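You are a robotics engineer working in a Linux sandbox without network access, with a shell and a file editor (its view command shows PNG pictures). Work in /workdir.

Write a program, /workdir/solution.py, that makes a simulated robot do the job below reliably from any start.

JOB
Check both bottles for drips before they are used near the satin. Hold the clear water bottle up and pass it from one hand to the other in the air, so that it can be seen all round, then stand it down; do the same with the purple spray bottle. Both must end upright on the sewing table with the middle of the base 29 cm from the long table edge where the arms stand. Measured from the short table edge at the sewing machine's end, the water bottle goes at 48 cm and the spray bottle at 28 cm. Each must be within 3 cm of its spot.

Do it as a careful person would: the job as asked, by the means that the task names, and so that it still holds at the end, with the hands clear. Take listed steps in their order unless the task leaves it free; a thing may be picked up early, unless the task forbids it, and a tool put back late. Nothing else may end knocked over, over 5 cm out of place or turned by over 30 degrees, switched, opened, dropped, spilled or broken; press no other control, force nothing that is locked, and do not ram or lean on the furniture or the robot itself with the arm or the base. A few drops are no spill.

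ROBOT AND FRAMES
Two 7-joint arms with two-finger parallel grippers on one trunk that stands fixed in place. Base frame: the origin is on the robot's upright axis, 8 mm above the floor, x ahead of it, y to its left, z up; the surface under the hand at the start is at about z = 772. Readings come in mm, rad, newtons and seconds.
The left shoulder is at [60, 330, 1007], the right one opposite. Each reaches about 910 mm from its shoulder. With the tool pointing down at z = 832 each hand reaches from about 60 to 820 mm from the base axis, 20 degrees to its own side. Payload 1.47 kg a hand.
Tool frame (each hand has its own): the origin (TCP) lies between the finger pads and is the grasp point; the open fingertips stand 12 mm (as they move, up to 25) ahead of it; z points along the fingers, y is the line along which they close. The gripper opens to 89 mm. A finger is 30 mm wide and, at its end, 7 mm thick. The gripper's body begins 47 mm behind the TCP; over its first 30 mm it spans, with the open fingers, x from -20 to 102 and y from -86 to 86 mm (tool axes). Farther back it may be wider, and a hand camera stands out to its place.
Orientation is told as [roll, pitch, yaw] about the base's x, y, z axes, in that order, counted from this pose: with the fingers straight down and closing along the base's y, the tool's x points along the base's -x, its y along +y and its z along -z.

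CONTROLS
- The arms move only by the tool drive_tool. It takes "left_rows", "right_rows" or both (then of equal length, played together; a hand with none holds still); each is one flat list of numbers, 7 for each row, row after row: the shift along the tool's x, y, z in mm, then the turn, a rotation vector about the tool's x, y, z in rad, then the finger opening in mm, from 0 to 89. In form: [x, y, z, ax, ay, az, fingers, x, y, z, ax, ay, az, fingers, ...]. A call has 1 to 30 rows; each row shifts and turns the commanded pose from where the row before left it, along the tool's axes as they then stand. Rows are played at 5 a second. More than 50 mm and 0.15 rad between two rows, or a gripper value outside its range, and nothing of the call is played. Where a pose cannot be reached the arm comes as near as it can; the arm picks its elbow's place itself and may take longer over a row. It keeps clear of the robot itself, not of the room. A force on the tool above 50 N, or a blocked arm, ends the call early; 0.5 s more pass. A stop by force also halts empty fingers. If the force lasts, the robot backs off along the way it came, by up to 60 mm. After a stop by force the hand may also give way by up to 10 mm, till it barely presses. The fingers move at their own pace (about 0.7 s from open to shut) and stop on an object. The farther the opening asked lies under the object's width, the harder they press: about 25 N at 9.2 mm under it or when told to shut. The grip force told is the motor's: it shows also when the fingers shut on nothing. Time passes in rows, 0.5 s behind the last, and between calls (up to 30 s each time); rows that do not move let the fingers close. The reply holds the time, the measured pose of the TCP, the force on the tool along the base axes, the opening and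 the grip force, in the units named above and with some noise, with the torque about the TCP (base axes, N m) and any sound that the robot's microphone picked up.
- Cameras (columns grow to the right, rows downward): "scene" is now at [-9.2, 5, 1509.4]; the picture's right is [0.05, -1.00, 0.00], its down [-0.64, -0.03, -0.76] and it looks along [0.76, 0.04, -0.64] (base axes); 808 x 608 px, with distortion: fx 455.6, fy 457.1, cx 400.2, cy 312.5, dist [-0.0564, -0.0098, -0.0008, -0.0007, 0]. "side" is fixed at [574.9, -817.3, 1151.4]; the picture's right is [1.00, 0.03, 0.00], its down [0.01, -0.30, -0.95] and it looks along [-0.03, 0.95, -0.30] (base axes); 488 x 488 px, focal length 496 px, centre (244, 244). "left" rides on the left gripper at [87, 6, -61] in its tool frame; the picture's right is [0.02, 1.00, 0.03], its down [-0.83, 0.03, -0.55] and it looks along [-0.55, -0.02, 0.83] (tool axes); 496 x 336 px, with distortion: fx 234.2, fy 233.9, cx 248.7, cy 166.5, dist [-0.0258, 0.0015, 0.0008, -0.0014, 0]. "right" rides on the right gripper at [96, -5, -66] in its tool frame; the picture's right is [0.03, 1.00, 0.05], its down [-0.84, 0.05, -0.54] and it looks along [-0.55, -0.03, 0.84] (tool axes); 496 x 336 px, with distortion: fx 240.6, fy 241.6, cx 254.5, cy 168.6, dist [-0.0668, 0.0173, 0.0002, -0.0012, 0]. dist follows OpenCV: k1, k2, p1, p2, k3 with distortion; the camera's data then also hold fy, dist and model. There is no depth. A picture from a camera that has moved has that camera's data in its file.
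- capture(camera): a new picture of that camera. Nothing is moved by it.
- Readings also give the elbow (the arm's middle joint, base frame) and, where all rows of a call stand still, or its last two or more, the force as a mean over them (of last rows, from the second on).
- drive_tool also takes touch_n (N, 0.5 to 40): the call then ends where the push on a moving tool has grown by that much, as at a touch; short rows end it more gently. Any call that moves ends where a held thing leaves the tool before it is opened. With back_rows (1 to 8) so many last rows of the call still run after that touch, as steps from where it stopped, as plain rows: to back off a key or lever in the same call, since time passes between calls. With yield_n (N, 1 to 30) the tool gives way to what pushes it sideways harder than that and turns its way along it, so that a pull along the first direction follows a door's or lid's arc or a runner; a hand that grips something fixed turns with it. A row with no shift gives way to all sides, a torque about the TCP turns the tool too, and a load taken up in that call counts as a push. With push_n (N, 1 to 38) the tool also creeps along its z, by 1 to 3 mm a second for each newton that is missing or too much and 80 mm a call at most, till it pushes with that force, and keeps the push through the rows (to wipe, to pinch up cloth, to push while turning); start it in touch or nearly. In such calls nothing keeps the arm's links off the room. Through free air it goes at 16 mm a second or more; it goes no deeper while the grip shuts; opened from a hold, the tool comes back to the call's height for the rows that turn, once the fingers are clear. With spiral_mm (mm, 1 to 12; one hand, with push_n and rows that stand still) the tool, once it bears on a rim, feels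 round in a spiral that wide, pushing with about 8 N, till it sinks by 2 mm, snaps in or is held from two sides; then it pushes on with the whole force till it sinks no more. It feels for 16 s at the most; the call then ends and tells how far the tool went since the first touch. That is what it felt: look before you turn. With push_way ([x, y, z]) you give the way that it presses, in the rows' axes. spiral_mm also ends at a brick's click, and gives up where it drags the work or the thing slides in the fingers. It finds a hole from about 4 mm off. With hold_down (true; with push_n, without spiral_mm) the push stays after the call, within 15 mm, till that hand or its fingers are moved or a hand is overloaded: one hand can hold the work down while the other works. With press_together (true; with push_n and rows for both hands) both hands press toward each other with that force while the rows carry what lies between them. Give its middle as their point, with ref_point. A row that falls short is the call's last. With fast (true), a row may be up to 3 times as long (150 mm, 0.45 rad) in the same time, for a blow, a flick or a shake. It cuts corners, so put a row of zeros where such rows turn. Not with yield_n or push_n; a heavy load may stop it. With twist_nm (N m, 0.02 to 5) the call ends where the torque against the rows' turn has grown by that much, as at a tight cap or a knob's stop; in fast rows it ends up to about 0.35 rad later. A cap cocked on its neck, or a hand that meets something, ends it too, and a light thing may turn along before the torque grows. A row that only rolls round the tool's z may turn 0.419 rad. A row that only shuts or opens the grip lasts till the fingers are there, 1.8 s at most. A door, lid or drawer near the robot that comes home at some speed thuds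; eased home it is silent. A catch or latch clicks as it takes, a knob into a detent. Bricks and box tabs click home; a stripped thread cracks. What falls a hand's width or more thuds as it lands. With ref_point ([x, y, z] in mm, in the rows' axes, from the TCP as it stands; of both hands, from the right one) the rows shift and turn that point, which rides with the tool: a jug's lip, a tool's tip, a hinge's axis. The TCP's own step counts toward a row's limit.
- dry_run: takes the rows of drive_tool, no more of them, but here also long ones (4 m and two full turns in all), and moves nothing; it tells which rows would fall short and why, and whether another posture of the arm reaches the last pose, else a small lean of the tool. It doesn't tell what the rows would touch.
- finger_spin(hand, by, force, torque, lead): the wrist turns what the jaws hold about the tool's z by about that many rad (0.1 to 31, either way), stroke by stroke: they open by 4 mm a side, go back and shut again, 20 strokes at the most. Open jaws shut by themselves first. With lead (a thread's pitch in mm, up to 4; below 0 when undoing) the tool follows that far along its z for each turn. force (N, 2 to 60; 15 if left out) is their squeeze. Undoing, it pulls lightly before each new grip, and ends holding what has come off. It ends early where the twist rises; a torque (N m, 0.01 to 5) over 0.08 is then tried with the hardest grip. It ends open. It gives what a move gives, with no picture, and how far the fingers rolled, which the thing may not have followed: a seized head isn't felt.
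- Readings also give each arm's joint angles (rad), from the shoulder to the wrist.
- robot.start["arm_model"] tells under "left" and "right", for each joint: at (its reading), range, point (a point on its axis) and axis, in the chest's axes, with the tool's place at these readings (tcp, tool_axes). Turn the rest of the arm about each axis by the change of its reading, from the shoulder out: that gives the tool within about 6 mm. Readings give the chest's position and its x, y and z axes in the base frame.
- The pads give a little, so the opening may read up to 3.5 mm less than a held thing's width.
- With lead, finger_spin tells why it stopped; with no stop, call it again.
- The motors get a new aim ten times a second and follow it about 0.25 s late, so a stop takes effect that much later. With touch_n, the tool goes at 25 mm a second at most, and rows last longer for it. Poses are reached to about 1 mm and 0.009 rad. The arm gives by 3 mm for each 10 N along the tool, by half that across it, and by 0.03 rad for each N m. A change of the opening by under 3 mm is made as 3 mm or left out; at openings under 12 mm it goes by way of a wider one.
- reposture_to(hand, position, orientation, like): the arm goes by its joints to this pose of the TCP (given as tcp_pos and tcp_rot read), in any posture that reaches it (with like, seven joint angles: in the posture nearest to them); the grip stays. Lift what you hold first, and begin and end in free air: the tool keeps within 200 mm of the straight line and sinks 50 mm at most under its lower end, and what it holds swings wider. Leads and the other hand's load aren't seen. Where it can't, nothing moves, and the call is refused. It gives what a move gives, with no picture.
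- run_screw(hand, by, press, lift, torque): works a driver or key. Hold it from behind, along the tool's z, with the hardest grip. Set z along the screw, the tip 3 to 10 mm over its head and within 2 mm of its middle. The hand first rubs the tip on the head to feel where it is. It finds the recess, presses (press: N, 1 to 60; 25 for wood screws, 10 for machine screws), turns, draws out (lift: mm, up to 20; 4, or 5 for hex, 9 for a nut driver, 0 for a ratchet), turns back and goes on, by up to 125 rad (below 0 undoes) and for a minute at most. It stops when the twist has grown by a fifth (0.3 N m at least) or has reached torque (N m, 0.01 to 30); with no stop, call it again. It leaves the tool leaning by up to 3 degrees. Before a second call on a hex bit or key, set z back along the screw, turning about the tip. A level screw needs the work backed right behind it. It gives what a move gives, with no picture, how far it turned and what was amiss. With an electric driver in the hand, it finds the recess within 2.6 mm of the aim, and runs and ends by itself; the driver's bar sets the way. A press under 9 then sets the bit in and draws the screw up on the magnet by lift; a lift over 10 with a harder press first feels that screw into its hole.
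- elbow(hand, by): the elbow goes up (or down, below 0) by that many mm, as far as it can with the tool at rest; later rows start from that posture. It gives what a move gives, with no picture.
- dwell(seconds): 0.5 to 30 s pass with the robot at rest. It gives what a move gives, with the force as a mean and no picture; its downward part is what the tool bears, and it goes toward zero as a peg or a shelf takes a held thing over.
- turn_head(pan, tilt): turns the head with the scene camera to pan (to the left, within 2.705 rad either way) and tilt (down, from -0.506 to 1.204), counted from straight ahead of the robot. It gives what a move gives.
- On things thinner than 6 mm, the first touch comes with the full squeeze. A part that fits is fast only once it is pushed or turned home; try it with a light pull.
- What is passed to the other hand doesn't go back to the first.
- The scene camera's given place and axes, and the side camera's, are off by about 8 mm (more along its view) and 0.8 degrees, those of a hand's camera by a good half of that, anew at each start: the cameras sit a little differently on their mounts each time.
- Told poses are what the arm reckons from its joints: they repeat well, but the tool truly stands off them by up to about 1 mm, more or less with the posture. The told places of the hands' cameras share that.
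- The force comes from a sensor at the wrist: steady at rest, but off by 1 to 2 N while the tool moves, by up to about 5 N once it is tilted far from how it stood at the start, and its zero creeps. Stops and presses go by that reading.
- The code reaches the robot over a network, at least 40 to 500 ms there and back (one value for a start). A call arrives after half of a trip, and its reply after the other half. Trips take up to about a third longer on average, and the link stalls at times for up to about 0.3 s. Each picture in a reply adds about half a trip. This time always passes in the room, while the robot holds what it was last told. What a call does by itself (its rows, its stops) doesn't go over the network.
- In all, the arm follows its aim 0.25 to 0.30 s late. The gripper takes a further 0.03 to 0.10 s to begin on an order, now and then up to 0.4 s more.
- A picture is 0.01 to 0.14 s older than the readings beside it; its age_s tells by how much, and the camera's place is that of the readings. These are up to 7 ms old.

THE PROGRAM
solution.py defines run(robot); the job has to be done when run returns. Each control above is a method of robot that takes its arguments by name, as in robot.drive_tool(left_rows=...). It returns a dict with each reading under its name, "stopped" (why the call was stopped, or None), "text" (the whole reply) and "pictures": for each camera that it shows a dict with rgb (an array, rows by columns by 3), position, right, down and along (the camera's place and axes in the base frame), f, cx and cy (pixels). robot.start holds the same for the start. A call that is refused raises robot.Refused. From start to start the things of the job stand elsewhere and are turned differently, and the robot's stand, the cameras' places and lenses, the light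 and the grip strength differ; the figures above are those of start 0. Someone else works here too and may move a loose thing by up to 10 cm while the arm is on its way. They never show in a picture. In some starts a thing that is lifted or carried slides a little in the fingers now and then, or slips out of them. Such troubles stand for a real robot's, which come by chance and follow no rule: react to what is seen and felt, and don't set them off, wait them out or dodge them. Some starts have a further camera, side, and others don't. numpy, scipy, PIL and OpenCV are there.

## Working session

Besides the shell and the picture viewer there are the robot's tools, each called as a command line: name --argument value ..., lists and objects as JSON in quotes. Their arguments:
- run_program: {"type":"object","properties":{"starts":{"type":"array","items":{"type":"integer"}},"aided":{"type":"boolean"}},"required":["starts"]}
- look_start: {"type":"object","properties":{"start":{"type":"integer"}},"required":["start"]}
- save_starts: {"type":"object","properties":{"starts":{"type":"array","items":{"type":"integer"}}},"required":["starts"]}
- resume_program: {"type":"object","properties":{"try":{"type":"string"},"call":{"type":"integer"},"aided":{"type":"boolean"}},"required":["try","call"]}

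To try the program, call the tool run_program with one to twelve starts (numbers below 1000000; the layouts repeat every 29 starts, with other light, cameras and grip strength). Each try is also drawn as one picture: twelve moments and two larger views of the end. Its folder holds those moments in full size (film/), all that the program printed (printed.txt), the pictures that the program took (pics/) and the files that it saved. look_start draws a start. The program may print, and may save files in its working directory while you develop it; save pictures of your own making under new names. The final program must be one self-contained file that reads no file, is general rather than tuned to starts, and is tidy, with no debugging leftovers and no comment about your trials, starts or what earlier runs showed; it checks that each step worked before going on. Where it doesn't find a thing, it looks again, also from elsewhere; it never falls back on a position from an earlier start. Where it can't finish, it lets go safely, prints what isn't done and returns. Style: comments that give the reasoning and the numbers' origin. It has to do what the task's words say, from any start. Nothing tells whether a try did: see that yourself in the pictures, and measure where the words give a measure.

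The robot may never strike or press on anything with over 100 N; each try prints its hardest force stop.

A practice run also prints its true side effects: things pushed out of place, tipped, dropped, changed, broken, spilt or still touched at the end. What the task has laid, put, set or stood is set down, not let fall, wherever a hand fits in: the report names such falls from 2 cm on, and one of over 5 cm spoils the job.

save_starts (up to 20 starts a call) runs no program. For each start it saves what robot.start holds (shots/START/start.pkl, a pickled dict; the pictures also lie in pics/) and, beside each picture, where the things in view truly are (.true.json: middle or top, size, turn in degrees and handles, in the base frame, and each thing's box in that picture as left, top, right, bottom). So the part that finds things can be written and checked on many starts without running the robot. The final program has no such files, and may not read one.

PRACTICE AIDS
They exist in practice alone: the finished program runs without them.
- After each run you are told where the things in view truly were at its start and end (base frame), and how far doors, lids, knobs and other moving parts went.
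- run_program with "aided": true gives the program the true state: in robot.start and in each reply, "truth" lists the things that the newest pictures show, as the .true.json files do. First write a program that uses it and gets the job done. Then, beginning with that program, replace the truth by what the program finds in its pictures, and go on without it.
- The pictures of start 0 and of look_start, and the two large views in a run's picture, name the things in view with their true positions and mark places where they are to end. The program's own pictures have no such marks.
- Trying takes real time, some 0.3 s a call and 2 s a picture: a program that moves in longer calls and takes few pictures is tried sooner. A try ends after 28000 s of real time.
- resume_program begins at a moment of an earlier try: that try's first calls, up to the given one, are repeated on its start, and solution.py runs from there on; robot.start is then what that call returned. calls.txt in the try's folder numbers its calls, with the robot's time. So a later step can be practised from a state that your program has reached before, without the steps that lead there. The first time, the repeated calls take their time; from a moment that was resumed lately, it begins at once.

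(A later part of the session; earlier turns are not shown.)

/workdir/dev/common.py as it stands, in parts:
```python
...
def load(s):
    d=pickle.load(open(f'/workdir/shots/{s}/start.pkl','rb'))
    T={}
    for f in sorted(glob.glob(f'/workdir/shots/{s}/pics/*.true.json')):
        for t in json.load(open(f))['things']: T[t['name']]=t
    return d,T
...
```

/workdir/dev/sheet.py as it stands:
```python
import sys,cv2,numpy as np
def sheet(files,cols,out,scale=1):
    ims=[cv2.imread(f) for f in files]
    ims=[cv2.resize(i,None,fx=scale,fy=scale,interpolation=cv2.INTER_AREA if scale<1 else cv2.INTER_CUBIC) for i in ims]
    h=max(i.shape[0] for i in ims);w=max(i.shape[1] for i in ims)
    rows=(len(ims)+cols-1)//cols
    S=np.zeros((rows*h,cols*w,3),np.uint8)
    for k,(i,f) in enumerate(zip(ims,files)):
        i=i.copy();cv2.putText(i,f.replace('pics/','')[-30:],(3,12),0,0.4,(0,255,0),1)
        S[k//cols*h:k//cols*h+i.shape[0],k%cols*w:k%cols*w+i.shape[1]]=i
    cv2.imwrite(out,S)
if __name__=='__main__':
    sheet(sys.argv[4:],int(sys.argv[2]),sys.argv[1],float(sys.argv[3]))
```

run_program --starts '[1,2,3,4,5,6,7,8,9,10,11,12]' --aided true

```text
start 1: the program ran to its end; ended at 220 s after 154 calls; force stops 0; side effects: none; picture: runs/005_start1/film.png
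truly, at the start (base frame, mm): water bottle middle [820.0, 19.0, 884.0], turned 83.0 degrees; table behind the tape measure top [565.0, -36.0, 783.0], turned 83.0 degrees; small spray bottle middle [485.0, 250.0, 902.0], turned 83.0 degrees; small spray bottle trigger middle [481.0, 218.0, 974.0], turned to -0.0 degrees (shut 0.0, open 20.0); upper satin facing middle [649.0, 236.0, 784.0], its own corners [[703.0, 148.0, 784.0], [722.0, 308.0, 784.0], [595.0, 324.0, 784.0], [576.0, 163.0, 784.0]], 100% lying open; lower satin facing middle [649.0, 234.0, 783.0], its own corners [[708.0, 141.0, 783.0], [728.0, 310.0, 783.0], [590.0, 327.0, 783.0], [570.0, 158.0, 783.0]], 100% lying open
truly, at the end (base frame, mm): water bottle middle [540.0, -135.0, 884.0], turned 14.0 degrees; table behind the tape measure top [565.0, -36.0, 783.0], turned 83.0 degrees; small spray bottle middle [571.0, 61.0, 902.0], turned 150.0 degrees; lid middle [540.0, -135.0, 981.0], turned 14.0 degrees; small spray bottle trigger middle [599.0, 44.0, 974.0], turned to -0.0 degrees (shut 0.0, open 20.0)
truly, parts that move: small spray bottle trigger turns from 0 (shut) to 20 (open) degrees: -0 at the start, -0 to -0 on the way, -0 at the end; presser foot lever turns from 0 (shut) to 50 (open) degrees: 0 at the start, 0 to 0 on the way, 0 at the end

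start 2: the program ran to its end; ended at 151 s after 120 calls; force stops 0; side effects: none; picture: runs/005_start2/film.png
truly, at the start (base frame, mm): water bottle middle [775.0, 24.0, 872.0], turned 91.0 degrees; table behind the tape measure top [529.0, -65.0, 770.0], turned 91.0 degrees; small spray bottle middle [500.0, 34.0, 890.0], turned 91.0 degrees; small spray bottle trigger middle [501.0, 1.0, 962.0], turned to -0.0 degrees (shut 0.0, open 20.0); lid middle [775.0, 24.0, 969.0], turned 91.0 degrees; tape measure middle [724.0, -108.0, 776.0], its own corners [[922.0, -357.0, 773.0], [795.0, -21.0, 770.0], [793.0, -20.0, 789.0], [911.0, -372.0, 772.0]], 79% lying open; upper satin facing middle [577.0, 216.0, 771.0], its own corners [[642.0, 136.0, 771.0], [639.0, 298.0, 771.0], [512.0, 296.0, 771.0], [514.0, 134.0, 771.0]], 100% lying open; lower satin facing middle [577.0, 214.0, 771.0], its own corners [[647.0, 130.0, 771.0], [645.0, 300.0, 771.0], [506.0, 298.0, 771.0], [508.0, 129.0, 771.0]], 100% lying open; dark trimming middle [730.0, 24.0, 771.0], its own corners [[737.0, 13.0, 771.0], [731.0, 39.0, 771.0], [720.0, 28.0, 771.0], [720.0, 16.0, 771.0]], 100% lying open
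truly, at the end (base frame, mm): water bottle middle [516.0, -165.0, 872.0], turned 110.0 degrees; table behind the tape measure top [529.0, -65.0, 770.0], turned 91.0 degrees; small spray bottle middle [507.0, 26.0, 890.0], turned 59.0 degrees; lid middle [516.0, -165.0, 969.0], turned 110.0 degrees; small spray bottle trigger middle [490.0, -2.0, 962.0], turned to -0.0 degrees (shut 0.0, open 20.0)
truly, parts that move: small spray bottle trigger turns from 0 (shut) to 20 (open) degrees: -0 at the start, -0 to -0 on the way, -0 at the end; presser foot lever turns from 0 (shut) to 50 (open) degrees: 0 at the start, 0 to 0 on the way, 0 at the end

start 3: the program ran to its end; ended at 192 s after 133 calls; force stops 0; side effects: none; picture: runs/005_start3/film.png
truly, at the start (base frame, mm): water bottle middle [759.0, -8.0, 872.0], turned 87.0 degrees; table behind the tape measure top [507.0, -78.0, 770.0], turned 87.0 degrees; small spray bottle middle [464.0, 224.0, 881.0], turned 87.0 degrees; small spray bottle trigger middle [463.0, 194.0, 948.0], turned to -0.0 degrees (shut 0.0, open 20.0); upper satin facing middle [576.0, 198.0, 771.0], its own corners [[635.0, 113.0, 771.0], [644.0, 275.0, 771.0], [517.0, 283.0, 771.0], [507.0, 121.0, 771.0]], 100% lying open; lower satin facing middle [576.0, 196.0, 771.0], its own corners [[640.0, 107.0, 771.0], [650.0, 277.0, 771.0], [511.0, 286.0, 771.0], [501.0, 116.0, 771.0]], 100% lying open; lid middle [759.0, -8.0, 969.0], turned 87.0 degrees; tape measure middle [698.0, -136.0, 776.0], its own corners [[878.0, -398.0, 774.0], [776.0, -54.0, 771.0], [774.0, -53.0, 790.0], [866.0, -413.0, 772.0]], 79% lying open; dark trimming middle [714.0, -5.0, 771.0], its own corners [[720.0, -16.0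, 771.0], [717.0, 11.0, 771.0], [705.0, 1.0, 771.0], [703.0, -12.0, 771.0]], 100% lying open
truly, at the end (base frame, mm): water bottle middle [487.0, -176.0, 872.0], turned 26.0 degrees; table behind the tape measure top [507.0, -78.0, 770.0], turned 87.0 degrees; small spray bottle middle [491.0, 28.0, 881.0], turned -45.0 degrees; lid middle [487.0, -176.0, 969.0], turned 26.0 degrees; small spray bottle trigger middle [470.0, 50.0, 948.0], turned to -0.0 degrees (shut 0.0, open 20.0)
truly, parts that move: small spray bottle trigger turns from 0 (shut) to 20 (open) degrees: -0 at the start, -0 to -0 on the way, -0 at the end; presser foot slides from 0 (shut) to 8 (open) mm: 0 at the start, 0 to 0 on the way, 0 at the end

start 4: the program ran to its end; ended at 172 s after 122 calls; force stops 0; side effects: none; picture: runs/005_start4/film.png
truly, at the start (base frame, mm): water bottle middle [845.0, 184.0, 872.0], turned 92.0 degrees; table behind the tape measure top [601.0, 92.0, 771.0], turned 92.0 degrees; small spray bottle middle [359.0, 371.0, 878.0], turned 92.0 degrees; small spray bottle trigger middle [359.0, 341.0, 943.0], turned to -0.0 degrees (shut 0.0, open 20.0); upper satin facing middle [644.0, 373.0, 772.0], its own corners [[711.0, 294.0, 772.0], [705.0, 456.0, 772.0], [578.0, 452.0, 772.0], [583.0, 291.0, 772.0]], 100% lying open; lower satin facing middle [645.0, 371.0, 771.0], its own corners [[716.0, 288.0, 771.0], [711.0, 458.0, 771.0], [572.0, 454.0, 771.0], [577.0, 285.0, 771.0]], 100% lying open; lid middle [845.0, 184.0, 969.0], turned 92.0 degrees; dark trimming middle [800.0, 183.0, 771.0], its own corners [[807.0, 172.0, 771.0], [801.0, 199.0, 771.0], [790.0, 188.0, 771.0], [790.0, 176.0, 771.0]], 100% lying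 open
truly, at the end (base frame, mm): water bottle middle [591.0, -8.0, 872.0], turned 66.0 degrees; table behind the tape measure top [601.0, 92.0, 771.0], turned 92.0 degrees; small spray bottle middle [593.0, 188.0, 878.0], turned 164.0 degrees; lid middle [591.0, -8.0, 969.0], turned 66.0 degrees; small spray bottle trigger middle [621.0, 180.0, 943.0], turned to -0.0 degrees (shut 0.0, open 20.0)
truly, parts that move: small spray bottle trigger turns from 0 (shut) to 20 (open) degrees: -0 at the start, -0 to -0 on the way, -0 at the end; presser foot lever turns from 0 (shut) to 50 (open) degrees: 0 at the start, 0 to 0 on the way, 0 at the end

start 5: the program ran to its end; ended at 139 s after 116 calls; force stops 0; side effects: none; picture: runs/005_start5/film.png
truly, at the start (base frame, mm): water bottle middle [808.0, 19.0, 888.0], turned 89.0 degrees; table behind the tape measure top [558.0, -62.0, 786.0], turned 89.0 degrees; small spray bottle middle [428.0, 173.0, 899.0], turned 89.0 degrees; small spray bottle trigger middle [428.0, 143.0, 967.0], turned to -0.0 degrees (shut 0.0, open 20.0); upper satin facing middle [616.0, 217.0, 787.0], its own corners [[678.0, 135.0, 787.0], [681.0, 297.0, 787.0], [554.0, 300.0, 787.0], [550.0, 138.0, 787.0]], 100% lying open; lower satin facing middle [616.0, 215.0, 786.0], its own corners [[684.0, 129.0, 786.0], [687.0, 299.0, 786.0], [548.0, 302.0, 786.0], [544.0, 132.0, 786.0]], 100% lying open; lid middle [808.0, 19.0, 985.0], turned 89.0 degrees
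truly, at the end (base frame, mm): water bottle middle [542.0, -161.0, 888.0], turned 86.0 degrees; table behind the tape measure top [558.0, -62.0, 786.0], turned 89.0 degrees; small spray bottle middle [548.0, 28.0, 899.0], turned 105.0 degrees; lid middle [542.0, -161.0, 985.0], turned 86.0 degrees; small spray bottle trigger middle [556.0, -2.0, 967.0], turned to -0.0 degrees (shut 0.0, open 20.0)
truly, parts that move: small spray bottle trigger turns from 0 (shut) to 20 (open) degrees: -0 at the start, -0 to -0 on the way, -0 at the end; presser foot slides from 0 (shut) to 8 (open) mm: 0 at the start, 0 to 0 on the way, 0 at the end; presser foot lever turns from 0 (shut) to 50 (open) degrees: 0 at the start, 0 to 0 on the way, 0 at the end

start 6: the program ran to its end; ended at 155 s after 125 calls; force stops 0; side effects: none; picture: runs/005_start6/film.png
truly, at the start (base frame, mm): water bottle middle [805.0, 110.0, 878.0], turned 93.0 degrees; table behind the tape measure top [563.0, 10.0, 777.0], turned 93.0 degrees; small spray bottle middle [474.0, 146.0, 894.0], turned 93.0 degrees; small spray bottle trigger middle [476.0, 114.0, 965.0], turned to -0.0 degrees (shut 0.0, open 20.0); tape measure middle [760.0, -25.0, 782.0], its own corners [[970.0, -264.0, 780.0], [827.0, 66.0, 777.0], [825.0, 67.0, 796.0], [959.0, -279.0, 778.0]], 79% lying open; upper satin facing middle [598.0, 292.0, 777.0], its own corners [[667.0, 215.0, 777.0], [657.0, 377.0, 777.0], [529.0, 370.0, 777.0], [539.0, 208.0, 777.0]], 100% lying open; lower satin facing middle [599.0, 291.0, 777.0], its own corners [[673.0, 210.0, 777.0], [662.0, 380.0, 777.0], [524.0, 371.0, 777.0], [534.0, 202.0, 777.0]], 100% lying open
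truly, at the end (base frame, mm): water bottle middle [554.0, -90.0, 878.0], turned 59.0 degrees; table behind the tape measure top [563.0, 10.0, 777.0], turned 93.0 degrees; small spray bottle middle [552.0, 104.0, 894.0], turned 151.0 degrees; lid middle [554.0, -90.0, 975.0], turned 59.0 degrees; small spray bottle trigger middle [580.0, 88.0, 965.0], turned to -0.0 degrees (shut 0.0, open 20.0); upper satin facing middle [598.0, 292.0, 777.0], its own corners [[667.0, 215.0, 777.0], [657.0, 377.0, 777.0], [529.0, 370.0, 777.0], [539.0, 208.0, 777.0]], 100% lying open; lower satin facing middle [599.0, 291.0, 777.0], its own corners [[673.0, 210.0, 777.0], [662.0, 380.0, 777.0], [524.0, 371.0, 777.0], [534.0, 202.0, 777.0]], 100% lying open
truly, parts that move: small spray bottle trigger turns from 0 (shut) to 20 (open) degrees: -0 at the start, -0 to -0 on the way, -0 at the end; presser foot slides from 0 (shut) to 8 (open) mm: 0 at the start, 0 to 0 on the way, 0 at the end; presser foot lever turns from 0 (shut) to 50 (open) degrees: 0 at the start, 0 to 0 on the way, 0 at the end

start 7: the program ran to its end; ended at 148 s after 119 calls; force stops 0; side effects: none; picture: runs/005_start7/film.png
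truly, at the start (base frame, mm): water bottle middle [797.0, -14.0, 875.0], turned 87.0 degrees; table behind the tape measure top [546.0, -89.0, 774.0], turned 87.0 degrees; small spray bottle middle [364.0, 193.0, 884.0], turned 87.0 degrees; small spray bottle trigger middle [362.0, 163.0, 951.0], turned to -0.0 degrees (shut 0.0, open 20.0); upper satin facing middle [611.0, 189.0, 774.0], its own corners [[671.0, 105.0, 774.0], [677.0, 267.0, 774.0], [550.0, 273.0, 774.0], [543.0, 111.0, 774.0]], 100% lying open; lower satin facing middle [611.0, 187.0, 774.0], its own corners [[676.0, 99.0, 774.0], [683.0, 269.0, 774.0], [545.0, 275.0, 774.0], [537.0, 106.0, 774.0]], 100% lying open; lid middle [797.0, -14.0, 972.0], turned 87.0 degrees; tape measure middle [738.0, -144.0, 779.0], its own corners [[922.0, -403.0, 777.0], [814.0, -60.0, 774.0], [812.0, -59.0, 793.0], [910.0, -418.0, 775.0]], 79% lying open; dark trimming middle [752.0, -12.0, 774.0], its own corners [[758.0, -23.0, 774.0], [754.0, 4.0, 774.0], [742.0, -7.0, 774.0], [741.0, -19.0, 774.0]], 100% lying open
truly, at the end (base frame, mm): water bottle middle [529.0, -190.0, 875.0], turned 87.0 degrees; table behind the tape measure top [546.0, -89.0, 774.0], turned 87.0 degrees; small spray bottle middle [530.0, 0.0, 884.0], turned 60.0 degrees; lid middle [529.0, -190.0, 972.0], turned 87.0 degrees; small spray bottle trigger middle [515.0, -26.0, 951.0], turned to -0.0 degrees (shut 0.0, open 20.0)
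truly, parts that move: small spray bottle trigger turns from 0 (shut) to 20 (open) degrees: -0 at the start, -0 to -0 on the way, -0 at the end; presser foot lever turns from 0 (shut) to 50 (open) degrees: 0 at the start, 0 to 0 on the way, 0 at the end

start 8: the program ran to its end; ended at 130 s after 101 calls; force stops 0; side effects: linen spray tipped; picture: runs/005_start8/film.png
truly, at the start (base frame, mm): water bottle middle [796.0, 117.0, 885.0], turned 90.0 degrees; table behind the tape measure top [549.0, 30.0, 784.0], turned 90.0 degrees; small spray bottle middle [311.0, 143.0, 892.0], turned 90.0 degrees; small spray bottle trigger middle [311.0, 114.0, 957.0], turned to -0.0 degrees (shut 0.0, open 20.0); upper satin facing middle [600.0, 310.0, 785.0], its own corners [[664.0, 229.0, 785.0], [663.0, 391.0, 785.0], [536.0, 391.0, 785.0], [536.0, 229.0, 785.0]], 100% lying open; lower satin facing middle [600.0, 308.0, 784.0], its own corners [[670.0, 224.0, 784.0], [669.0, 394.0, 784.0], [530.0, 393.0, 784.0], [530.0, 224.0, 784.0]], 100% lying open; tape measure middle [743.0, -15.0, 789.0], its own corners [[939.0, -266.0, 786.0], [816.0, 72.0, 784.0], [814.0, 72.0, 803.0], [928.0, -281.0, 785.0]], 79% lying open; lid middle [796.0, 117.0, 982.0], turned 90.0 degrees
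truly, at the end (base frame, mm): water bottle middle [535.0, -72.0, 885.0], turned 100.0 degrees; table behind the tape measure top [549.0, 30.0, 784.0], turned 90.0 degrees; small spray bottle middle [362.0, 14.0, 805.0], turned 128.0 degrees; lid middle [535.0, -72.0, 982.0], turned 100.0 degrees; small spray bottle trigger middle [329.0, -49.0, 799.0], turned to -0.0 degrees (shut 0.0, open 20.0); upper satin facing middle [600.0, 310.0, 785.0], its own corners [[664.0, 229.0, 785.0], [663.0, 391.0, 785.0], [536.0, 391.0, 785.0], [536.0, 229.0, 785.0]], 100% lying open; lower satin facing middle [600.0, 308.0, 784.0], its own corners [[670.0, 224.0, 784.0], [669.0, 394.0, 784.0], [530.0, 393.0, 784.0], [530.0, 224.0, 784.0]], 100% lying open
truly, parts that move: small spray bottle trigger turns from 0 (shut) to 20 (open) degrees: -0 at the start, -0 to -0 on the way, -0 at the end; presser foot slides from 0 (shut) to 8 (open) mm: 0 at the start, 0 to 0 on the way, 0 at the end; presser foot lever turns from 0 (shut) to 50 (open) degrees: 0 at the start, 0 to 0 on the way, 0 at the end

start 9: the program ran to its end; ended at 205 s after 142 calls; force stops 0; side effects: none; picture: runs/005_start9/film.png
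truly, at the start (base frame, mm): water bottle middle [820.0, 48.0, 890.0], turned 86.0 degrees; table behind the tape measure top [568.0, -22.0, 788.0], turned 86.0 degrees; small spray bottle middle [311.0, 144.0, 892.0], turned 86.0 degrees; small spray bottle trigger middle [309.0, 116.0, 955.0], turned to -0.0 degrees (shut 0.0, open 20.0); upper satin facing middle [637.0, 254.0, 789.0], its own corners [[696.0, 169.0, 789.0], [705.0, 331.0, 789.0], [578.0, 339.0, 789.0], [568.0, 178.0, 789.0]], 100% lying open; lower satin facing middle [637.0, 252.0, 789.0], its own corners [[701.0, 163.0, 789.0], [711.0, 333.0, 789.0], [573.0, 342.0, 789.0], [562.0, 172.0, 789.0]], 100% lying open
truly, at the end (base frame, mm): water bottle middle [547.0, -122.0, 890.0], turned 66.0 degrees; table behind the tape measure top [568.0, -22.0, 788.0], turned 86.0 degrees; small spray bottle middle [561.0, 73.0, 892.0], turned 105.0 degrees; lid middle [547.0, -122.0, 987.0], turned 66.0 degrees; small spray bottle trigger middle [569.0, 46.0, 955.0], turned to -0.0 degrees (shut 0.0, open 20.0)
truly, parts that move: small spray bottle trigger turns from 0 (shut) to 20 (open) degrees: -0 at the start, -0 to -0 on the way, -0 at the end; presser foot slides from 0 (shut) to 8 (open) mm: 0 at the start, 0 to 0 on the way, 0 at the end; presser foot lever turns from 0 (shut) to 50 (open) degrees: 0 at the start, 0 to 0 on the way, 0 at the end

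start 10: the program ran to its end; ended at 145 s after 118 calls; force stops 0; side effects: none; picture: runs/005_start10/film.png
truly, at the start (base frame, mm): water bottle middle [827.0, -92.0, 888.0], turned 86.0 degrees; table behind the tape measure top [574.0, -159.0, 787.0], turned 86.0 degrees; small spray bottle middle [413.0, 178.0, 909.0], turned 86.0 degrees; small spray bottle trigger middle [410.0, 145.0, 982.0], turned to -0.0 degrees (shut 0.0, open 20.0); upper satin facing middle [647.0, 117.0, 788.0], its own corners [[704.0, 31.0, 788.0], [716.0, 193.0, 788.0], [589.0, 202.0, 788.0], [577.0, 41.0, 788.0]], 100% lying open; lower satin facing middle [647.0, 115.0, 787.0], its own corners [[709.0, 25.0, 787.0], [722.0, 194.0, 787.0], [583.0, 205.0, 787.0], [570.0, 36.0, 787.0]], 100% lying open
truly, at the end (base frame, mm): water bottle middle [554.0, -260.0, 888.0], turned 141.0 degrees; table behind the tape measure top [574.0, -159.0, 787.0], turned 86.0 degrees; small spray bottle middle [566.0, -71.0, 909.0], turned 90.0 degrees; lid middle [554.0, -260.0, 985.0], turned 141.0 degrees; small spray bottle trigger middle [566.0, -104.0, 982.0], turned to -0.0 degrees (shut 0.0, open 20.0)
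truly, parts that move: small spray bottle trigger turns from 0 (shut) to 20 (open) degrees: -0 at the start, -0 to -0 on the way, -0 at the end; presser foot lever turns from 0 (shut) to 50 (open) degrees: 0 at the start, 0 to 0 on the way, 0 at the end

start 11: the program ran to its end; ended at 136 s after 121 calls; force stops 0; side effects: none; picture: runs/005_start11/film.png
truly, at the start (base frame, mm): water bottle middle [776.0, 19.0, 876.0], turned 85.0 degrees; table behind the tape measure top [522.0, -47.0, 775.0], turned 85.0 degrees; small spray bottle middle [413.0, 64.0, 890.0], turned 85.0 degrees; small spray bottle trigger middle [410.0, 33.0, 959.0], turned to -0.0 degrees (shut 0.0, open 20.0); upper satin facing middle [596.0, 229.0, 776.0], its own corners [[653.0, 143.0, 776.0], [666.0, 304.0, 776.0], [539.0, 314.0, 776.0], [526.0, 153.0, 776.0]], 100% lying open; lower satin facing middle [596.0, 227.0, 775.0], its own corners [[658.0, 136.0, 775.0], [672.0, 306.0, 775.0], [533.0, 317.0, 775.0], [520.0, 148.0, 775.0]], 100% lying open; lid middle [776.0, 19.0, 973.0], turned 85.0 degrees; dark trimming middle [730.0, 23.0, 775.0], its own corners [[737.0, 11.0, 775.0], [733.0, 38.0, 775.0], [721.0, 28.0, 775.0], [720.0, 16.0, 775.0]], 100% lying open
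truly, at the end (base frame, mm): water bottle middle [496.0, -149.0, 876.0], turned 36.0 degrees; table behind the tape measure top [522.0, -47.0, 775.0], turned 85.0 degrees; small spray bottle middle [515.0, 45.0, 890.0], turned 90.0 degrees; lid middle [496.0, -149.0, 973.0], turned 36.0 degrees; small spray bottle trigger middle [515.0, 13.0, 959.0], turned to -0.0 degrees (shut 0.0, open 20.0)
truly, parts that move: small spray bottle trigger turns from 0 (shut) to 20 (open) degrees: -0 at the start, -0 to -0 on the way, -0 at the end; presser foot slides from 0 (shut) to 8 (open) mm: 0 at the start, 0 to 0 on the way, 0 at the end; presser foot lever turns from 0 (shut) to 50 (open) degrees: 0 at the start, 0 to 0 on the way, 0 at the end

start 12: the program ran to its end; ended at 160 s after 116 calls; force stops 0; side effects: none; picture: runs/005_start12/film.png
truly, at the start (base frame, mm): water bottle middle [803.0, 83.0, 888.0], turned 93.0 degrees; table behind the tape measure top [561.0, -15.0, 787.0], turned 93.0 degrees; small spray bottle middle [423.0, 135.0, 894.0], turned 93.0 degrees; small spray bottle trigger middle [424.0, 106.0, 959.0], turned to -0.0 degrees (shut 0.0, open 20.0); upper satin facing middle [598.0, 267.0, 788.0], its own corners [[666.0, 189.0, 788.0], [657.0, 351.0, 788.0], [529.0, 345.0, 788.0], [538.0, 183.0, 788.0]], 100% lying open; lower satin facing middle [598.0, 265.0, 787.0], its own corners [[672.0, 184.0, 787.0], [662.0, 354.0, 787.0], [524.0, 347.0, 787.0], [532.0, 177.0, 787.0]], 100% lying open; lid middle [803.0, 83.0, 985.0], turned 93.0 degrees
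truly, at the end (base frame, mm): water bottle middle [552.0, -116.0, 888.0], turned 79.0 degrees; table behind the tape measure top [561.0, -15.0, 787.0], turned 93.0 degrees; small spray bottle middle [542.0, 75.0, 894.0], turned 90.0 degrees; lid middle [552.0, -116.0, 985.0], turned 79.0 degrees; small spray bottle trigger middle [542.0, 45.0, 959.0], turned to -0.0 degrees (shut 0.0, open 20.0); upper satin facing middle [598.0, 267.0, 788.0], its own corners [[666.0, 189.0, 788.0], [657.0, 351.0, 788.0], [529.0, 345.0, 788.0], [538.0, 183.0, 788.0]], 100% lying open; lower satin facing middle [598.0, 265.0, 787.0], its own corners [[672.0, 184.0, 787.0], [662.0, 354.0, 787.0], [524.0, 347.0, 787.0], [532.0, 177.0, 787.0]], 100% lying open
truly, parts that move: small spray bottle trigger turns from 0 (shut) to 20 (open) degrees: -0 at the start, -0 to -0 on the way, -0 at the end; presser foot slides from 0 (shut) to 8 (open) mm: 0 at the start, 0 to 0 on the way, 0 at the end; presser foot lever turns from 0 (shut) to 50 (open) degrees: 0 at the start, 0 to 0 on the way, 0 at the end
```

```bash
cd /workdir; for s in 1 2 3 4 5 6 7 8 9 10 11 12; do echo "== $s"; grep -E "MOVED|LOST|REFUSED|   \[|off|drift" runs/005_start$s/out.txt | grep -v "as much as was asked" | cut -c1-250 | tr '\n' ';'; echo; done; grep -A40 "^spray" runs/005_start8/out.txt | cut -c1-250;  grep -B2 -A1 MOVED runs/005_start*/out.txt | cut -c1-90
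```

```text
== 1
standoff t 48.1 [820.0, 19.0, 884.0] 83.0 0 ('l', 88.8, 0.1, [1.0, -1.5, -1.3]) ('r', 88.8, 0.0, [-2.1, -3.8, -0.6]);  air off [ 0.8 -0.3  0.5];  down off [ 0.8 -0.4 -0.9];  posture drift 0.01;standoff t 117.5 [485.0, 250.0, 902.0] 83.0 0 ('l', 88.8, 0.0, [-0.3, -0.1, 0.0]) ('r', 88.8, 0.1, [-2.1, -3.7, -0.5]);   [85 drive_tool t=126.3] stopped in row 7 (left hand): the held thing left the tool; the commanded pose is now the measured one;LOST lift;standoff t 146.8 [484.0, 251.0, 902.0] 83.0 0 ('l', 88.8, 0.1, [-0.4, -0.1, 0.2]) ('r', 88.8, 0.0, [-2.2, -3.9, -0.5]);  air off [ 1.3 -0.   0. ];  down off [0.8 0.9 5.8];  posture drift 0.05;   posture off 0.16;
== 2
standoff t 40.7 [775.0, 24.0, 872.0] 91.0 0 ('l', 89.0, 0.0, [-0.5, 0.0, -1.9]) ('r', 89.0, 0.0, [-0.3, 0.9, -1.2]);  air off [ 0.1 -1.1 -1.5];   posture off 0.3;  down off [-0.4 -0.   1.9];  posture drift 0.01;standoff t 100.8 [500.0, 34.0, 890.0] 91.0 0 ('l', 89.0, 0.1, [0.0, -0.2, -1.8]) ('r', 89.0, 0.1, [-0.4, 0.5, 0.1]);  air off [-0.4 -0.6 -1.5];  down off [ 0.  -0.5  0.7];  posture drift 0.01;
== 3
standoff t 47.1 [759.0, -8.0, 872.0] 87.0 0 ('l', 88.9, 0.0, [-0.9, -1.8, 5.4]) ('r', 88.9, 0.0, [0.1, 0.1, -0.3]);  air off [ 1.1  0.  -0.5];  down off [0.4 0.3 1.4];  posture drift 0.01;standoff t 119.8 [464.0, 224.0, 881.0] 87.0 0 ('l', 88.9, 0.0, [0.8, -0.3, 0.4]) ('r', 88.9, 0.0, [0.4, -0.2, -0.2]);  air off [-0.2 -0.2  1.5];  down off [ 0.4  0.7 -0.7];  posture drift 0.07;   posture off 0.16;
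== 4
standoff t 39.8 [845.0, 184.0, 872.0] 92.0 0 ('l', 88.9, 0.1, [0.8, -0.1, -0.7]) ('r', 88.9, 0.0, [0.3, -0.8, -0.8]);  air off [-0.3 -0.  -0.5];  down off [0.7 0.6 0.8];  posture drift 0.02;standoff t 99.9 [359.0, 371.0, 878.0] 92.0 0 ('l', 88.9, 0.1, [1.1, -0.2, 0.1]) ('r', 88.9, 0.0, [-0.1, -1.2, -0.8]);  air off [1. 0. 1.];   posture off 0.18;  down off [ 0.5 -0.4 -2.2];  posture drift 0.04;
== 5
standoff t 36.3 [808.0, 19.0, 888.0] 89.0 0 ('l', 88.8, 0.0, [0.1, -0.9, 0.7]) ('r', 88.8, 0.1, [-1.1, 1.2, 0.5]);  air off [ 0.6  0.  -2.5];  down off [ 0.7 -0.5  3.2];  posture drift 0.01;standoff t 90.7 [428.0, 173.0, 899.0] 89.0 0 ('l', 88.8, 0.2, [-0.1, -0.5, 0.6]) ('r', 88.8, 0.0, [-0.2, 0.1, 0.5]);  air off [-0.1 -0.6 -0.5];  down off [ 1.  -0.9  1.1];  posture drift 0.13;
== 6
standoff t 36.3 [805.0, 110.0, 878.0] 93.0 0 ('l', 88.8, 0.1, [-0.7, -0.3, -2.0]) ('r', 88.8, 0.0, [-0.3, 0.3, -0.2]);   posture off 0.33;  air off [ 0.5 -0.3 -0.5];  down off [-0.6  0.2  0.4];  posture drift 0.02;standoff t 91.6 [474.0, 146.0, 894.0] 93.0 0 ('l', 88.3, 0.1, [-0.5, 0.0, 0.6]) ('r', 88.8, 0.1, [-0.3, -0.1, -0.2]);  air off [ 0.9 -1.   1. ];  down off [ 0.6  0.8 -0.7];  posture drift 0.06;
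== 7
standoff t 36.8 [797.0, -14.0, 875.0] 87.0 0 ('l', 88.7, 0.1, [0.4, -0.8, -2.3]) ('r', 88.7, 0.0, [0.1, 0.7, -0.5]);  air off [ 0.  -1.8 -0.5];  down off [ 0.8  0.3 -1.1];  posture drift 0.02;standoff t 94.3 [364.0, 193.0, 884.0] 87.0 0 ('l', 88.7, 0.2, [0.2, -0.6, -1.5]) ('r', 88.4, 0.0, [-0.1, 0.2, 0.0]);  air off [-0.4 -1.4 -0.5];   posture off 0.55;   posture off 0.63;  down off [-0.5 -1.9  0.6];  posture drift 0.01;
== 8
standoff t 39.2 [796.0, 117.0, 885.0] 90.0 0 ('l', 88.7, 0.1, [-0.2, 0.0, 0.2]) ('r', 88.7, 0.1, [-0.3, -0.3, 0.0]);  air off [-0.7 -1.  -3.5];  down off [ 0.3 -0.6  2.5];  posture drift 0.02;standoff t 100.3 [311.0, 143.0, 892.0] 90.0 0 ('l', 88.7, 0.0, [-0.1, 0.3, -0.2]) ('r', 88.7, 0.0, [-0.4, 0.1, 0.1]);   [82 drive_tool t=111.6] heard: thud | stopped in row 13 (left hand): the held thing left the tool; the commanded pose is now the measured one;LOST carry;
== 9
standoff t 40.8 [820.0, 48.0, 890.0] 86.0 0 ('l', 88.8, 0.1, [1.2, -0.9, 1.0]) ('r', 88.8, 0.0, [-0.1, 0.0, -0.1]);  air off [ 0.3  0.4 -3.5];  down off [-0.2 -0.6  4.3];  posture drift 0.01;   posture off 0.16;standoff t 106.0 [311.0, 144.0, 892.0] 86.0 0 ('l', 88.8, 0.1, [1.1, -1.3, 1.1]) ('r', 88.8, 0.2, [-0.1, -0.1, -0.2]);   [79 drive_tool t=115.2] stopped in row 6 (right hand): the held thing left the tool; the commanded pose is now the measured one;LOST lift;standoff t 141.8 [310.0, 147.0, 892.0] 86.0 0 ('l', 88.8, 0.0, [1.2, -1.4, 1.1]) ('r', 88.8, 0.1, [0.0, 0.0, -0.1]);  air off [ 0.8  0.5 -5. ];  down off [ 0.6 -0.   6.3];  posture drift 0.12;
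== 10
standoff t 36.5 [827.0, -92.0, 888.0] 86.0 0 ('l', 88.9, 0.1, [0.3, 0.9, 0.0]) ('r', 88.9, 0.1, [-0.4, -0.6, -1.9]);  air off [ 0.8  1.  -0.5];  down off [ 0.7 -0.9  1.9];  posture drift 0.1;standoff t 90.5 [413.0, 178.0, 909.0] 86.0 0 ('l', 88.9, 0.1, [0.0, 0.8, 0.4]) ('r', 88.9, 0.0, [-0.7, 0.1, -0.3]);  air off [ 0.8 -2.5 -0.5];  down off [ 0.1 -0.3  1.3];  posture drift 0.01;
== 11
standoff t 34.3 [776.0, 19.0, 876.0] 85.0 0 ('l', 88.7, 0.0, [0.3, -0.3, 0.2]) ('r', 88.7, 0.1, [0.1, -0.1, 0.2]);  air off [-1.5 -4.1 -0.5];  down off [-0.8 -0.1  0.5];  posture drift 0.17;standoff t 90.8 [413.0, 64.0, 890.0] 85.0 0 ('l', 88.7, 0.1, [0.0, 0.2, 0.2]) ('r', 88.7, 0.0, [-0.1, 0.2, -0.1]);  air off [-0.5  0.7  0. ];  down off [-0.  -0.1 -0.5];  posture drift 0.04;
== 12
standoff t 40.5 [803.0, 83.0, 888.0] 93.0 0 ('l', 88.9, 0.0, [-1.1, -1.5, 0.8]) ('r', 88.9, 0.1, [2.6, -2.1, -2.6]);   posture off 0.19;  air off [ 0.5 -0.2 -0.5];  down off [ 0.2 -0.2 -0.1];  posture drift 0.01;standoff t 101.4 [423.0, 135.0, 894.0] 93.0 0 ('l', 88.5, 0.0, [-1.3, -1.1, 1.8]) ('r', 88.9, 0.1, [0.7, -0.2, -1.0]);  air off [-1.3  0.2  0.5];  down off [-0.3 -0.2 -0.6];  posture drift 0.01;
spray bottle left 32.7468044894729
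standoff t 100.3 [311.0, 143.0, 892.0] 90.0 0 ('l', 88.7, 0.0, [-0.1, 0.3, -0.2]) ('r', 88.7, 0.0, [-0.4, 0.1, 0.1])
at t 103.3 [311.0, 143.0, 892.0] 90.0 0 ('l', 88.7, 0.0, [0.0, -0.1, -0.1]) ('r', 88.7, 0.0, [-0.3, 0.2, 0.1])
gripped t 105.6 [311.0, 143.0, 892.0] 90.0 0 ('l', 22.9, 24.9, [-0.3, -0.1, 0.0]) ('r', 88.7, 0.2, [-0.4, 0.0, 0.2])
lifted t 108.1 [311.0, 144.0, 991.0] 90.0 0 ('l', 22.9, 24.5, [-0.1, 0.2, -5.1]) ('r', 88.7, 0.1, [-0.2, 0.0, 0.3])
   [82 drive_tool t=111.6] heard: thud | stopped in row 13 (left hand): the held thing left the tool; the commanded pose is now the measured one
LOST carry
lost t 111.6 [362.0, 15.0, 805.0] 131.0 94 ('l', 9.6, 0.0, [0.1, 0.3, -0.6]) ('r', 88.7, 0.1, [-0.1, -0.2, 0.3])
lost t 114.7 [362.0, 14.0, 805.0] 128.0 95 ('l', 9.6, 0.1, [0.0, 0.2, -0.7]) ('r', 88.7, 0.1, [-0.1, -0.1, 0.3])
{'name': 'small spray bottle', 'centre': [362.0, 14.0, 805.0], 'size': [95.0, 50.0, 216.0], 'yaw': 128.0, 'tilt': 95, 'foot_top_z': [770.0, 840.0]}
plan t 127.4 [362.0, 14.0, 805.0] 128.0 95 ('l', 88.7, 0.0, [-0.1, 0.2, -0.3]) ('r', 88.7, 0.1, [-0.1, 0.0, 0.1])
```

View /workdir/runs/005_start8/film.png

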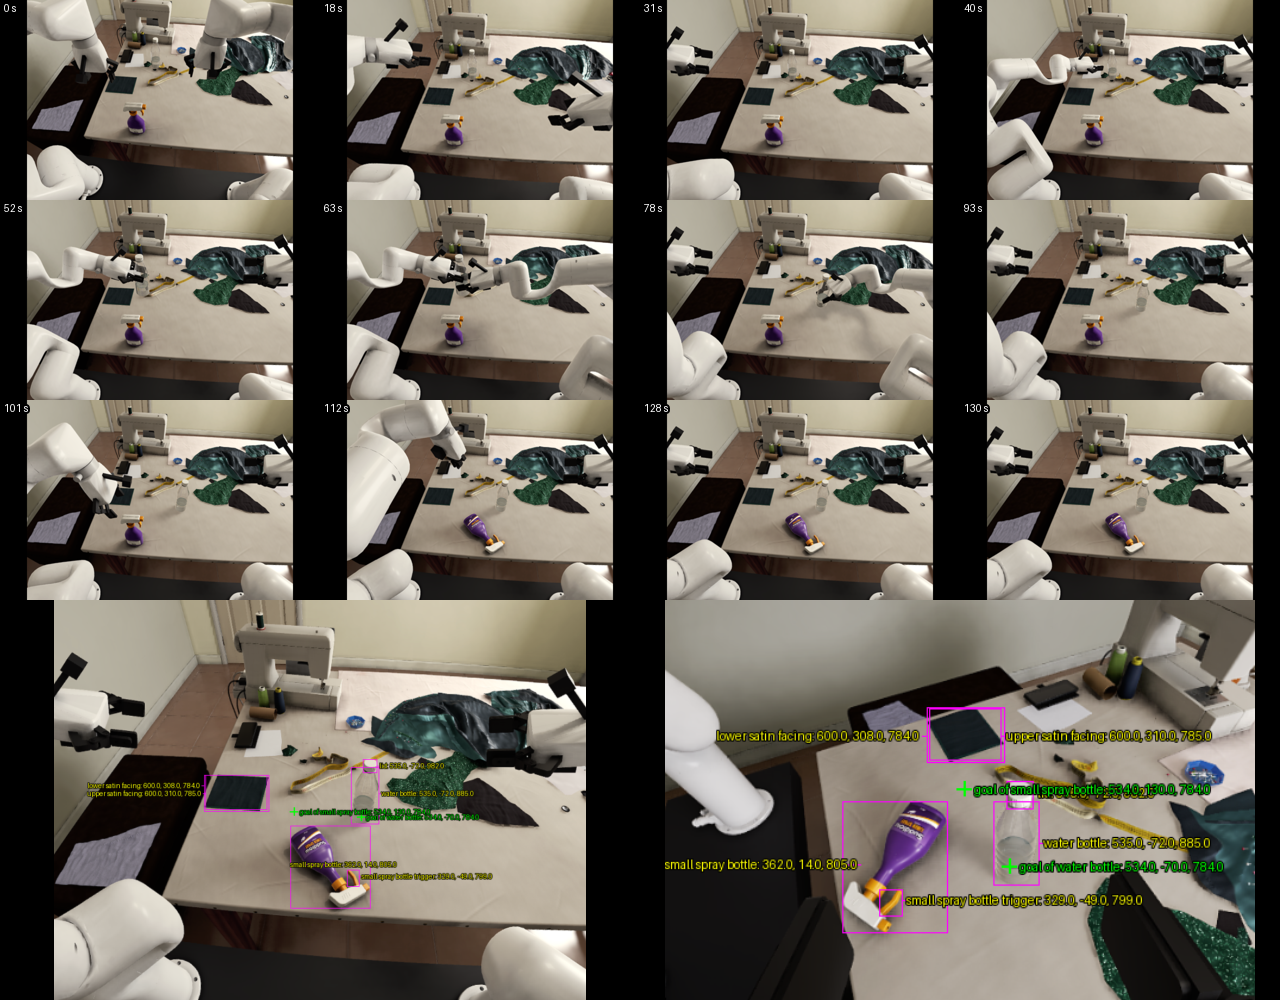

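```bash
cd /workdir && for s in 1 9; do grep -A22 "^spray" runs/005_start$s/out.txt | grep -E "^(gripped|lifted|air|lost|both|passed|over|down|LOST|spray)" | cut -c1-150; done; cat > dev/logs.py <<'E'
import pickle,cv2,glob,numpy as np
def readlog(d,decode=True):
    st,log=pickle.load(open(d+'/log.pkl','rb'))
    if decode:
        for n,k,r in log:
            for p in r['pictures'].values(): p['rgb']=cv2.imdecode(p['rgb'],1)
    return st,log
E
cd dev; python3 - <<'E'
from logs import *;from mk import *;S=mod()
for s in range(1,13):
    st,log=readlog(f'../runs/005_start{s}',False);o=[]
    for n,k,r in log:
        for h in S.SIDES:
            if n=='drive_tool' and k.get(h+'_rows',[0]*7)[6]==10 and not any(k[h+'_rows'][:6]):
                R=S.Rotation.from_euler('xyz',r[h+'_tcp_rot']).as_matrix()@S.TOOL_DOWN;o.append((h,round(np.degrees(np.arcsin(-R[2,2]))),r[h+'_grasp_force']))
    print(s,o)
E
```

```text
spray bottle left 33.095870339871766
gripped t 123.7 [485.0, 250.0, 902.0] 83.0 0 ('l', 25.5, 23.8, [-0.8, 0.1, 0.2]) ('r', 88.8, 0.1, [-2.2, -4.1, -0.7])
LOST lift
lost t 126.3 [484.0, 251.0, 902.0] 83.0 0 ('l', 10.4, 0.0, [-0.4, 0.0, 0.0]) ('r', 88.8, 0.0, [-2.0, -4.0, -0.9])
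lost t 129.5 [484.0, 251.0, 902.0] 83.0 0 ('l', 10.4, 0.1, [-0.3, -0.1, 0.1]) ('r', 88.8, 0.1, [-2.0, -4.1, -0.7])
spray bottle left 33.095870339871766
gripped t 153.5 [484.0, 251.0, 902.0] 83.0 0 ('l', 25.5, 23.6, [-0.8, -0.2, 0.2]) ('r', 88.8, 0.0, [-2.4, -4.0, -0.5])
lifted t 156.2 [485.0, 251.0, 1002.0] 83.0 0 ('l', 25.5, 24.0, [-0.5, -0.1, -6.2]) ('r', 88.8, 0.0, [-2.3, -4.0, -0.5])
air t 162.2 [532.0, 69.0, 1062.0] 180.0 1 ('l', 25.5, 23.4, [0.3, -0.2, -6.2]) ('r', 88.8, 0.0, [-2.5, -3.8, -0.3])
air2 t 174.5 [532.0, 69.0, 1062.0] 180.0 1 ('l', 25.5, 23.4, [-0.1, -0.6, -6.2]) ('r', 88.5, 0.1, [-3.7, -1.9, 1.9])
both t 180.9 [532.0, 69.0, 1062.0] 180.0 1 ('l', 25.5, 23.8, [0.0, -0.3, -6.3]) ('r', 53.5, 23.4, [-3.5, -1.9, 1.6])
passed t 185.3 [532.0, 69.0, 1061.0] 180.0 0 ('l', 88.8, 0.0, [0.1, -0.4, -0.1]) ('r', 53.5, 24.3, [-3.7, -1.4, 1.7])
over t 197.9 [571.0, 60.0, 936.0] 150.0 0 ('l', 88.8, 0.0, [-0.1, -0.6, -0.6]) ('r', 53.5, 23.9, [-3.5, 0.1, 2.2])
down t 203.7 [571.0, 61.0, 902.0] 150.0 0 ('l', 88.8, 0.1, [-0.1, -0.5, -0.5]) ('r', 53.5, 24.3, [-3.8, -0.1, 2.7])
spray bottle right 34.14306789106836
gripped t 112.9 [311.0, 144.0, 892.0] 86.0 0 ('l', 88.8, 0.1, [1.2, -1.3, 1.0]) ('r', 22.1, 19.8, [-0.4, -0.2, 0.4])
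LOST lift
lost t 115.2 [310.0, 147.0, 892.0] 86.0 0 ('l', 88.8, 0.0, [1.2, -1.1, 1.0]) ('r', 10.6, 0.1, [0.4, 0.1, 0.2])
lost t 118.5 [310.0, 147.0, 892.0] 86.0 0 ('l', 88.8, 0.0, [1.3, -1.4, 0.9]) ('r', 10.6, 0.1, [0.2, 0.1, -0.3])
spray bottle right 34.14306789106836
gripped t 148.7 [310.0, 147.0, 892.0] 86.0 0 ('l', 88.8, 0.1, [1.0, -1.2, 1.1]) ('r', 22.4, 20.0, [0.2, 0.0, -0.2])
lifted t 151.4 [309.0, 149.0, 988.0] 86.0 2 ('l', 88.8, 0.0, [1.1, -1.5, 0.9]) ('r', 22.1, 20.0, [-0.1, 0.1, -5.0])
air t 155.8 [510.0, -27.0, 1047.0] 60.0 2 ('l', 88.8, 0.0, [1.2, -1.2, 1.1]) ('r', 22.1, 20.3, [-0.3, -0.1, -4.5])
air2 t 164.6 [510.0, -26.0, 1047.0] 60.0 2 ('l', 88.8, 0.0, [1.2, -1.7, 0.4]) ('r', 22.1, 19.7, [-0.2, -0.1, -4.5])
both t 170.9 [509.0, -26.0, 1047.0] 60.0 2 ('l', 46.5, 16.6, [1.8, -1.4, 0.3]) ('r', 22.1, 19.9, [-0.6, 0.0, -4.4])
passed t 175.6 [509.0, -26.0, 1046.0] 60.0 2 ('l', 46.5, 16.3, [1.3, -1.5, 0.5]) ('r', 88.8, 0.1, [0.0, -0.2, -0.8])
over t 186.9 [562.0, 70.0, 927.0] 105.0 2 ('l', 46.5, 15.8, [1.2, -1.9, 1.0]) ('r', 88.8, 0.2, [0.1, -0.2, -0.4])
down t 192.9 [562.0, 71.0, 893.0] 105.0 1 ('l', 46.5, 16.4, [0.4, -0.6, 1.2]) ('r', 88.8, 0.1, [0.0, -0.3, -0.2])
1 [('left', 70, 23.8), ('left', 70, 23.6)]
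2 [('right', 80, 27.9)]
3 [('left', 80, 23.3)]
4 [('left', 45, 27.5)]
5 [('right', 80, 28.0)]
6 [('left', 70, 27.7)]
7 [('right', 80, 27.7)]
8 [('left', 70, 24.9)]
9 [('right', 80, 19.8), ('right', 80, 20.0)]
10 [('right', 80, 28.1)]
11 [('right', 80, 27.8)]
12 [('right', 80, 27.9)]
```

```bash
cd /workdir && python3 dev/sheet.py pics/a.png 4 0.95 $(for s in 1 6 11; do ls runs/005_start$s/pics/*.png | grep -E "left|right" | grep -v 000_ | sed -n '1p;2p;3p;6p' ; done)  $(for s in 1; do ls runs/005_start$s/pics/*.png | grep -E "left|right" | grep -v 000_ | sed -n '7p;8p;9p;13p' ; done)
```

```text
(no output)
```

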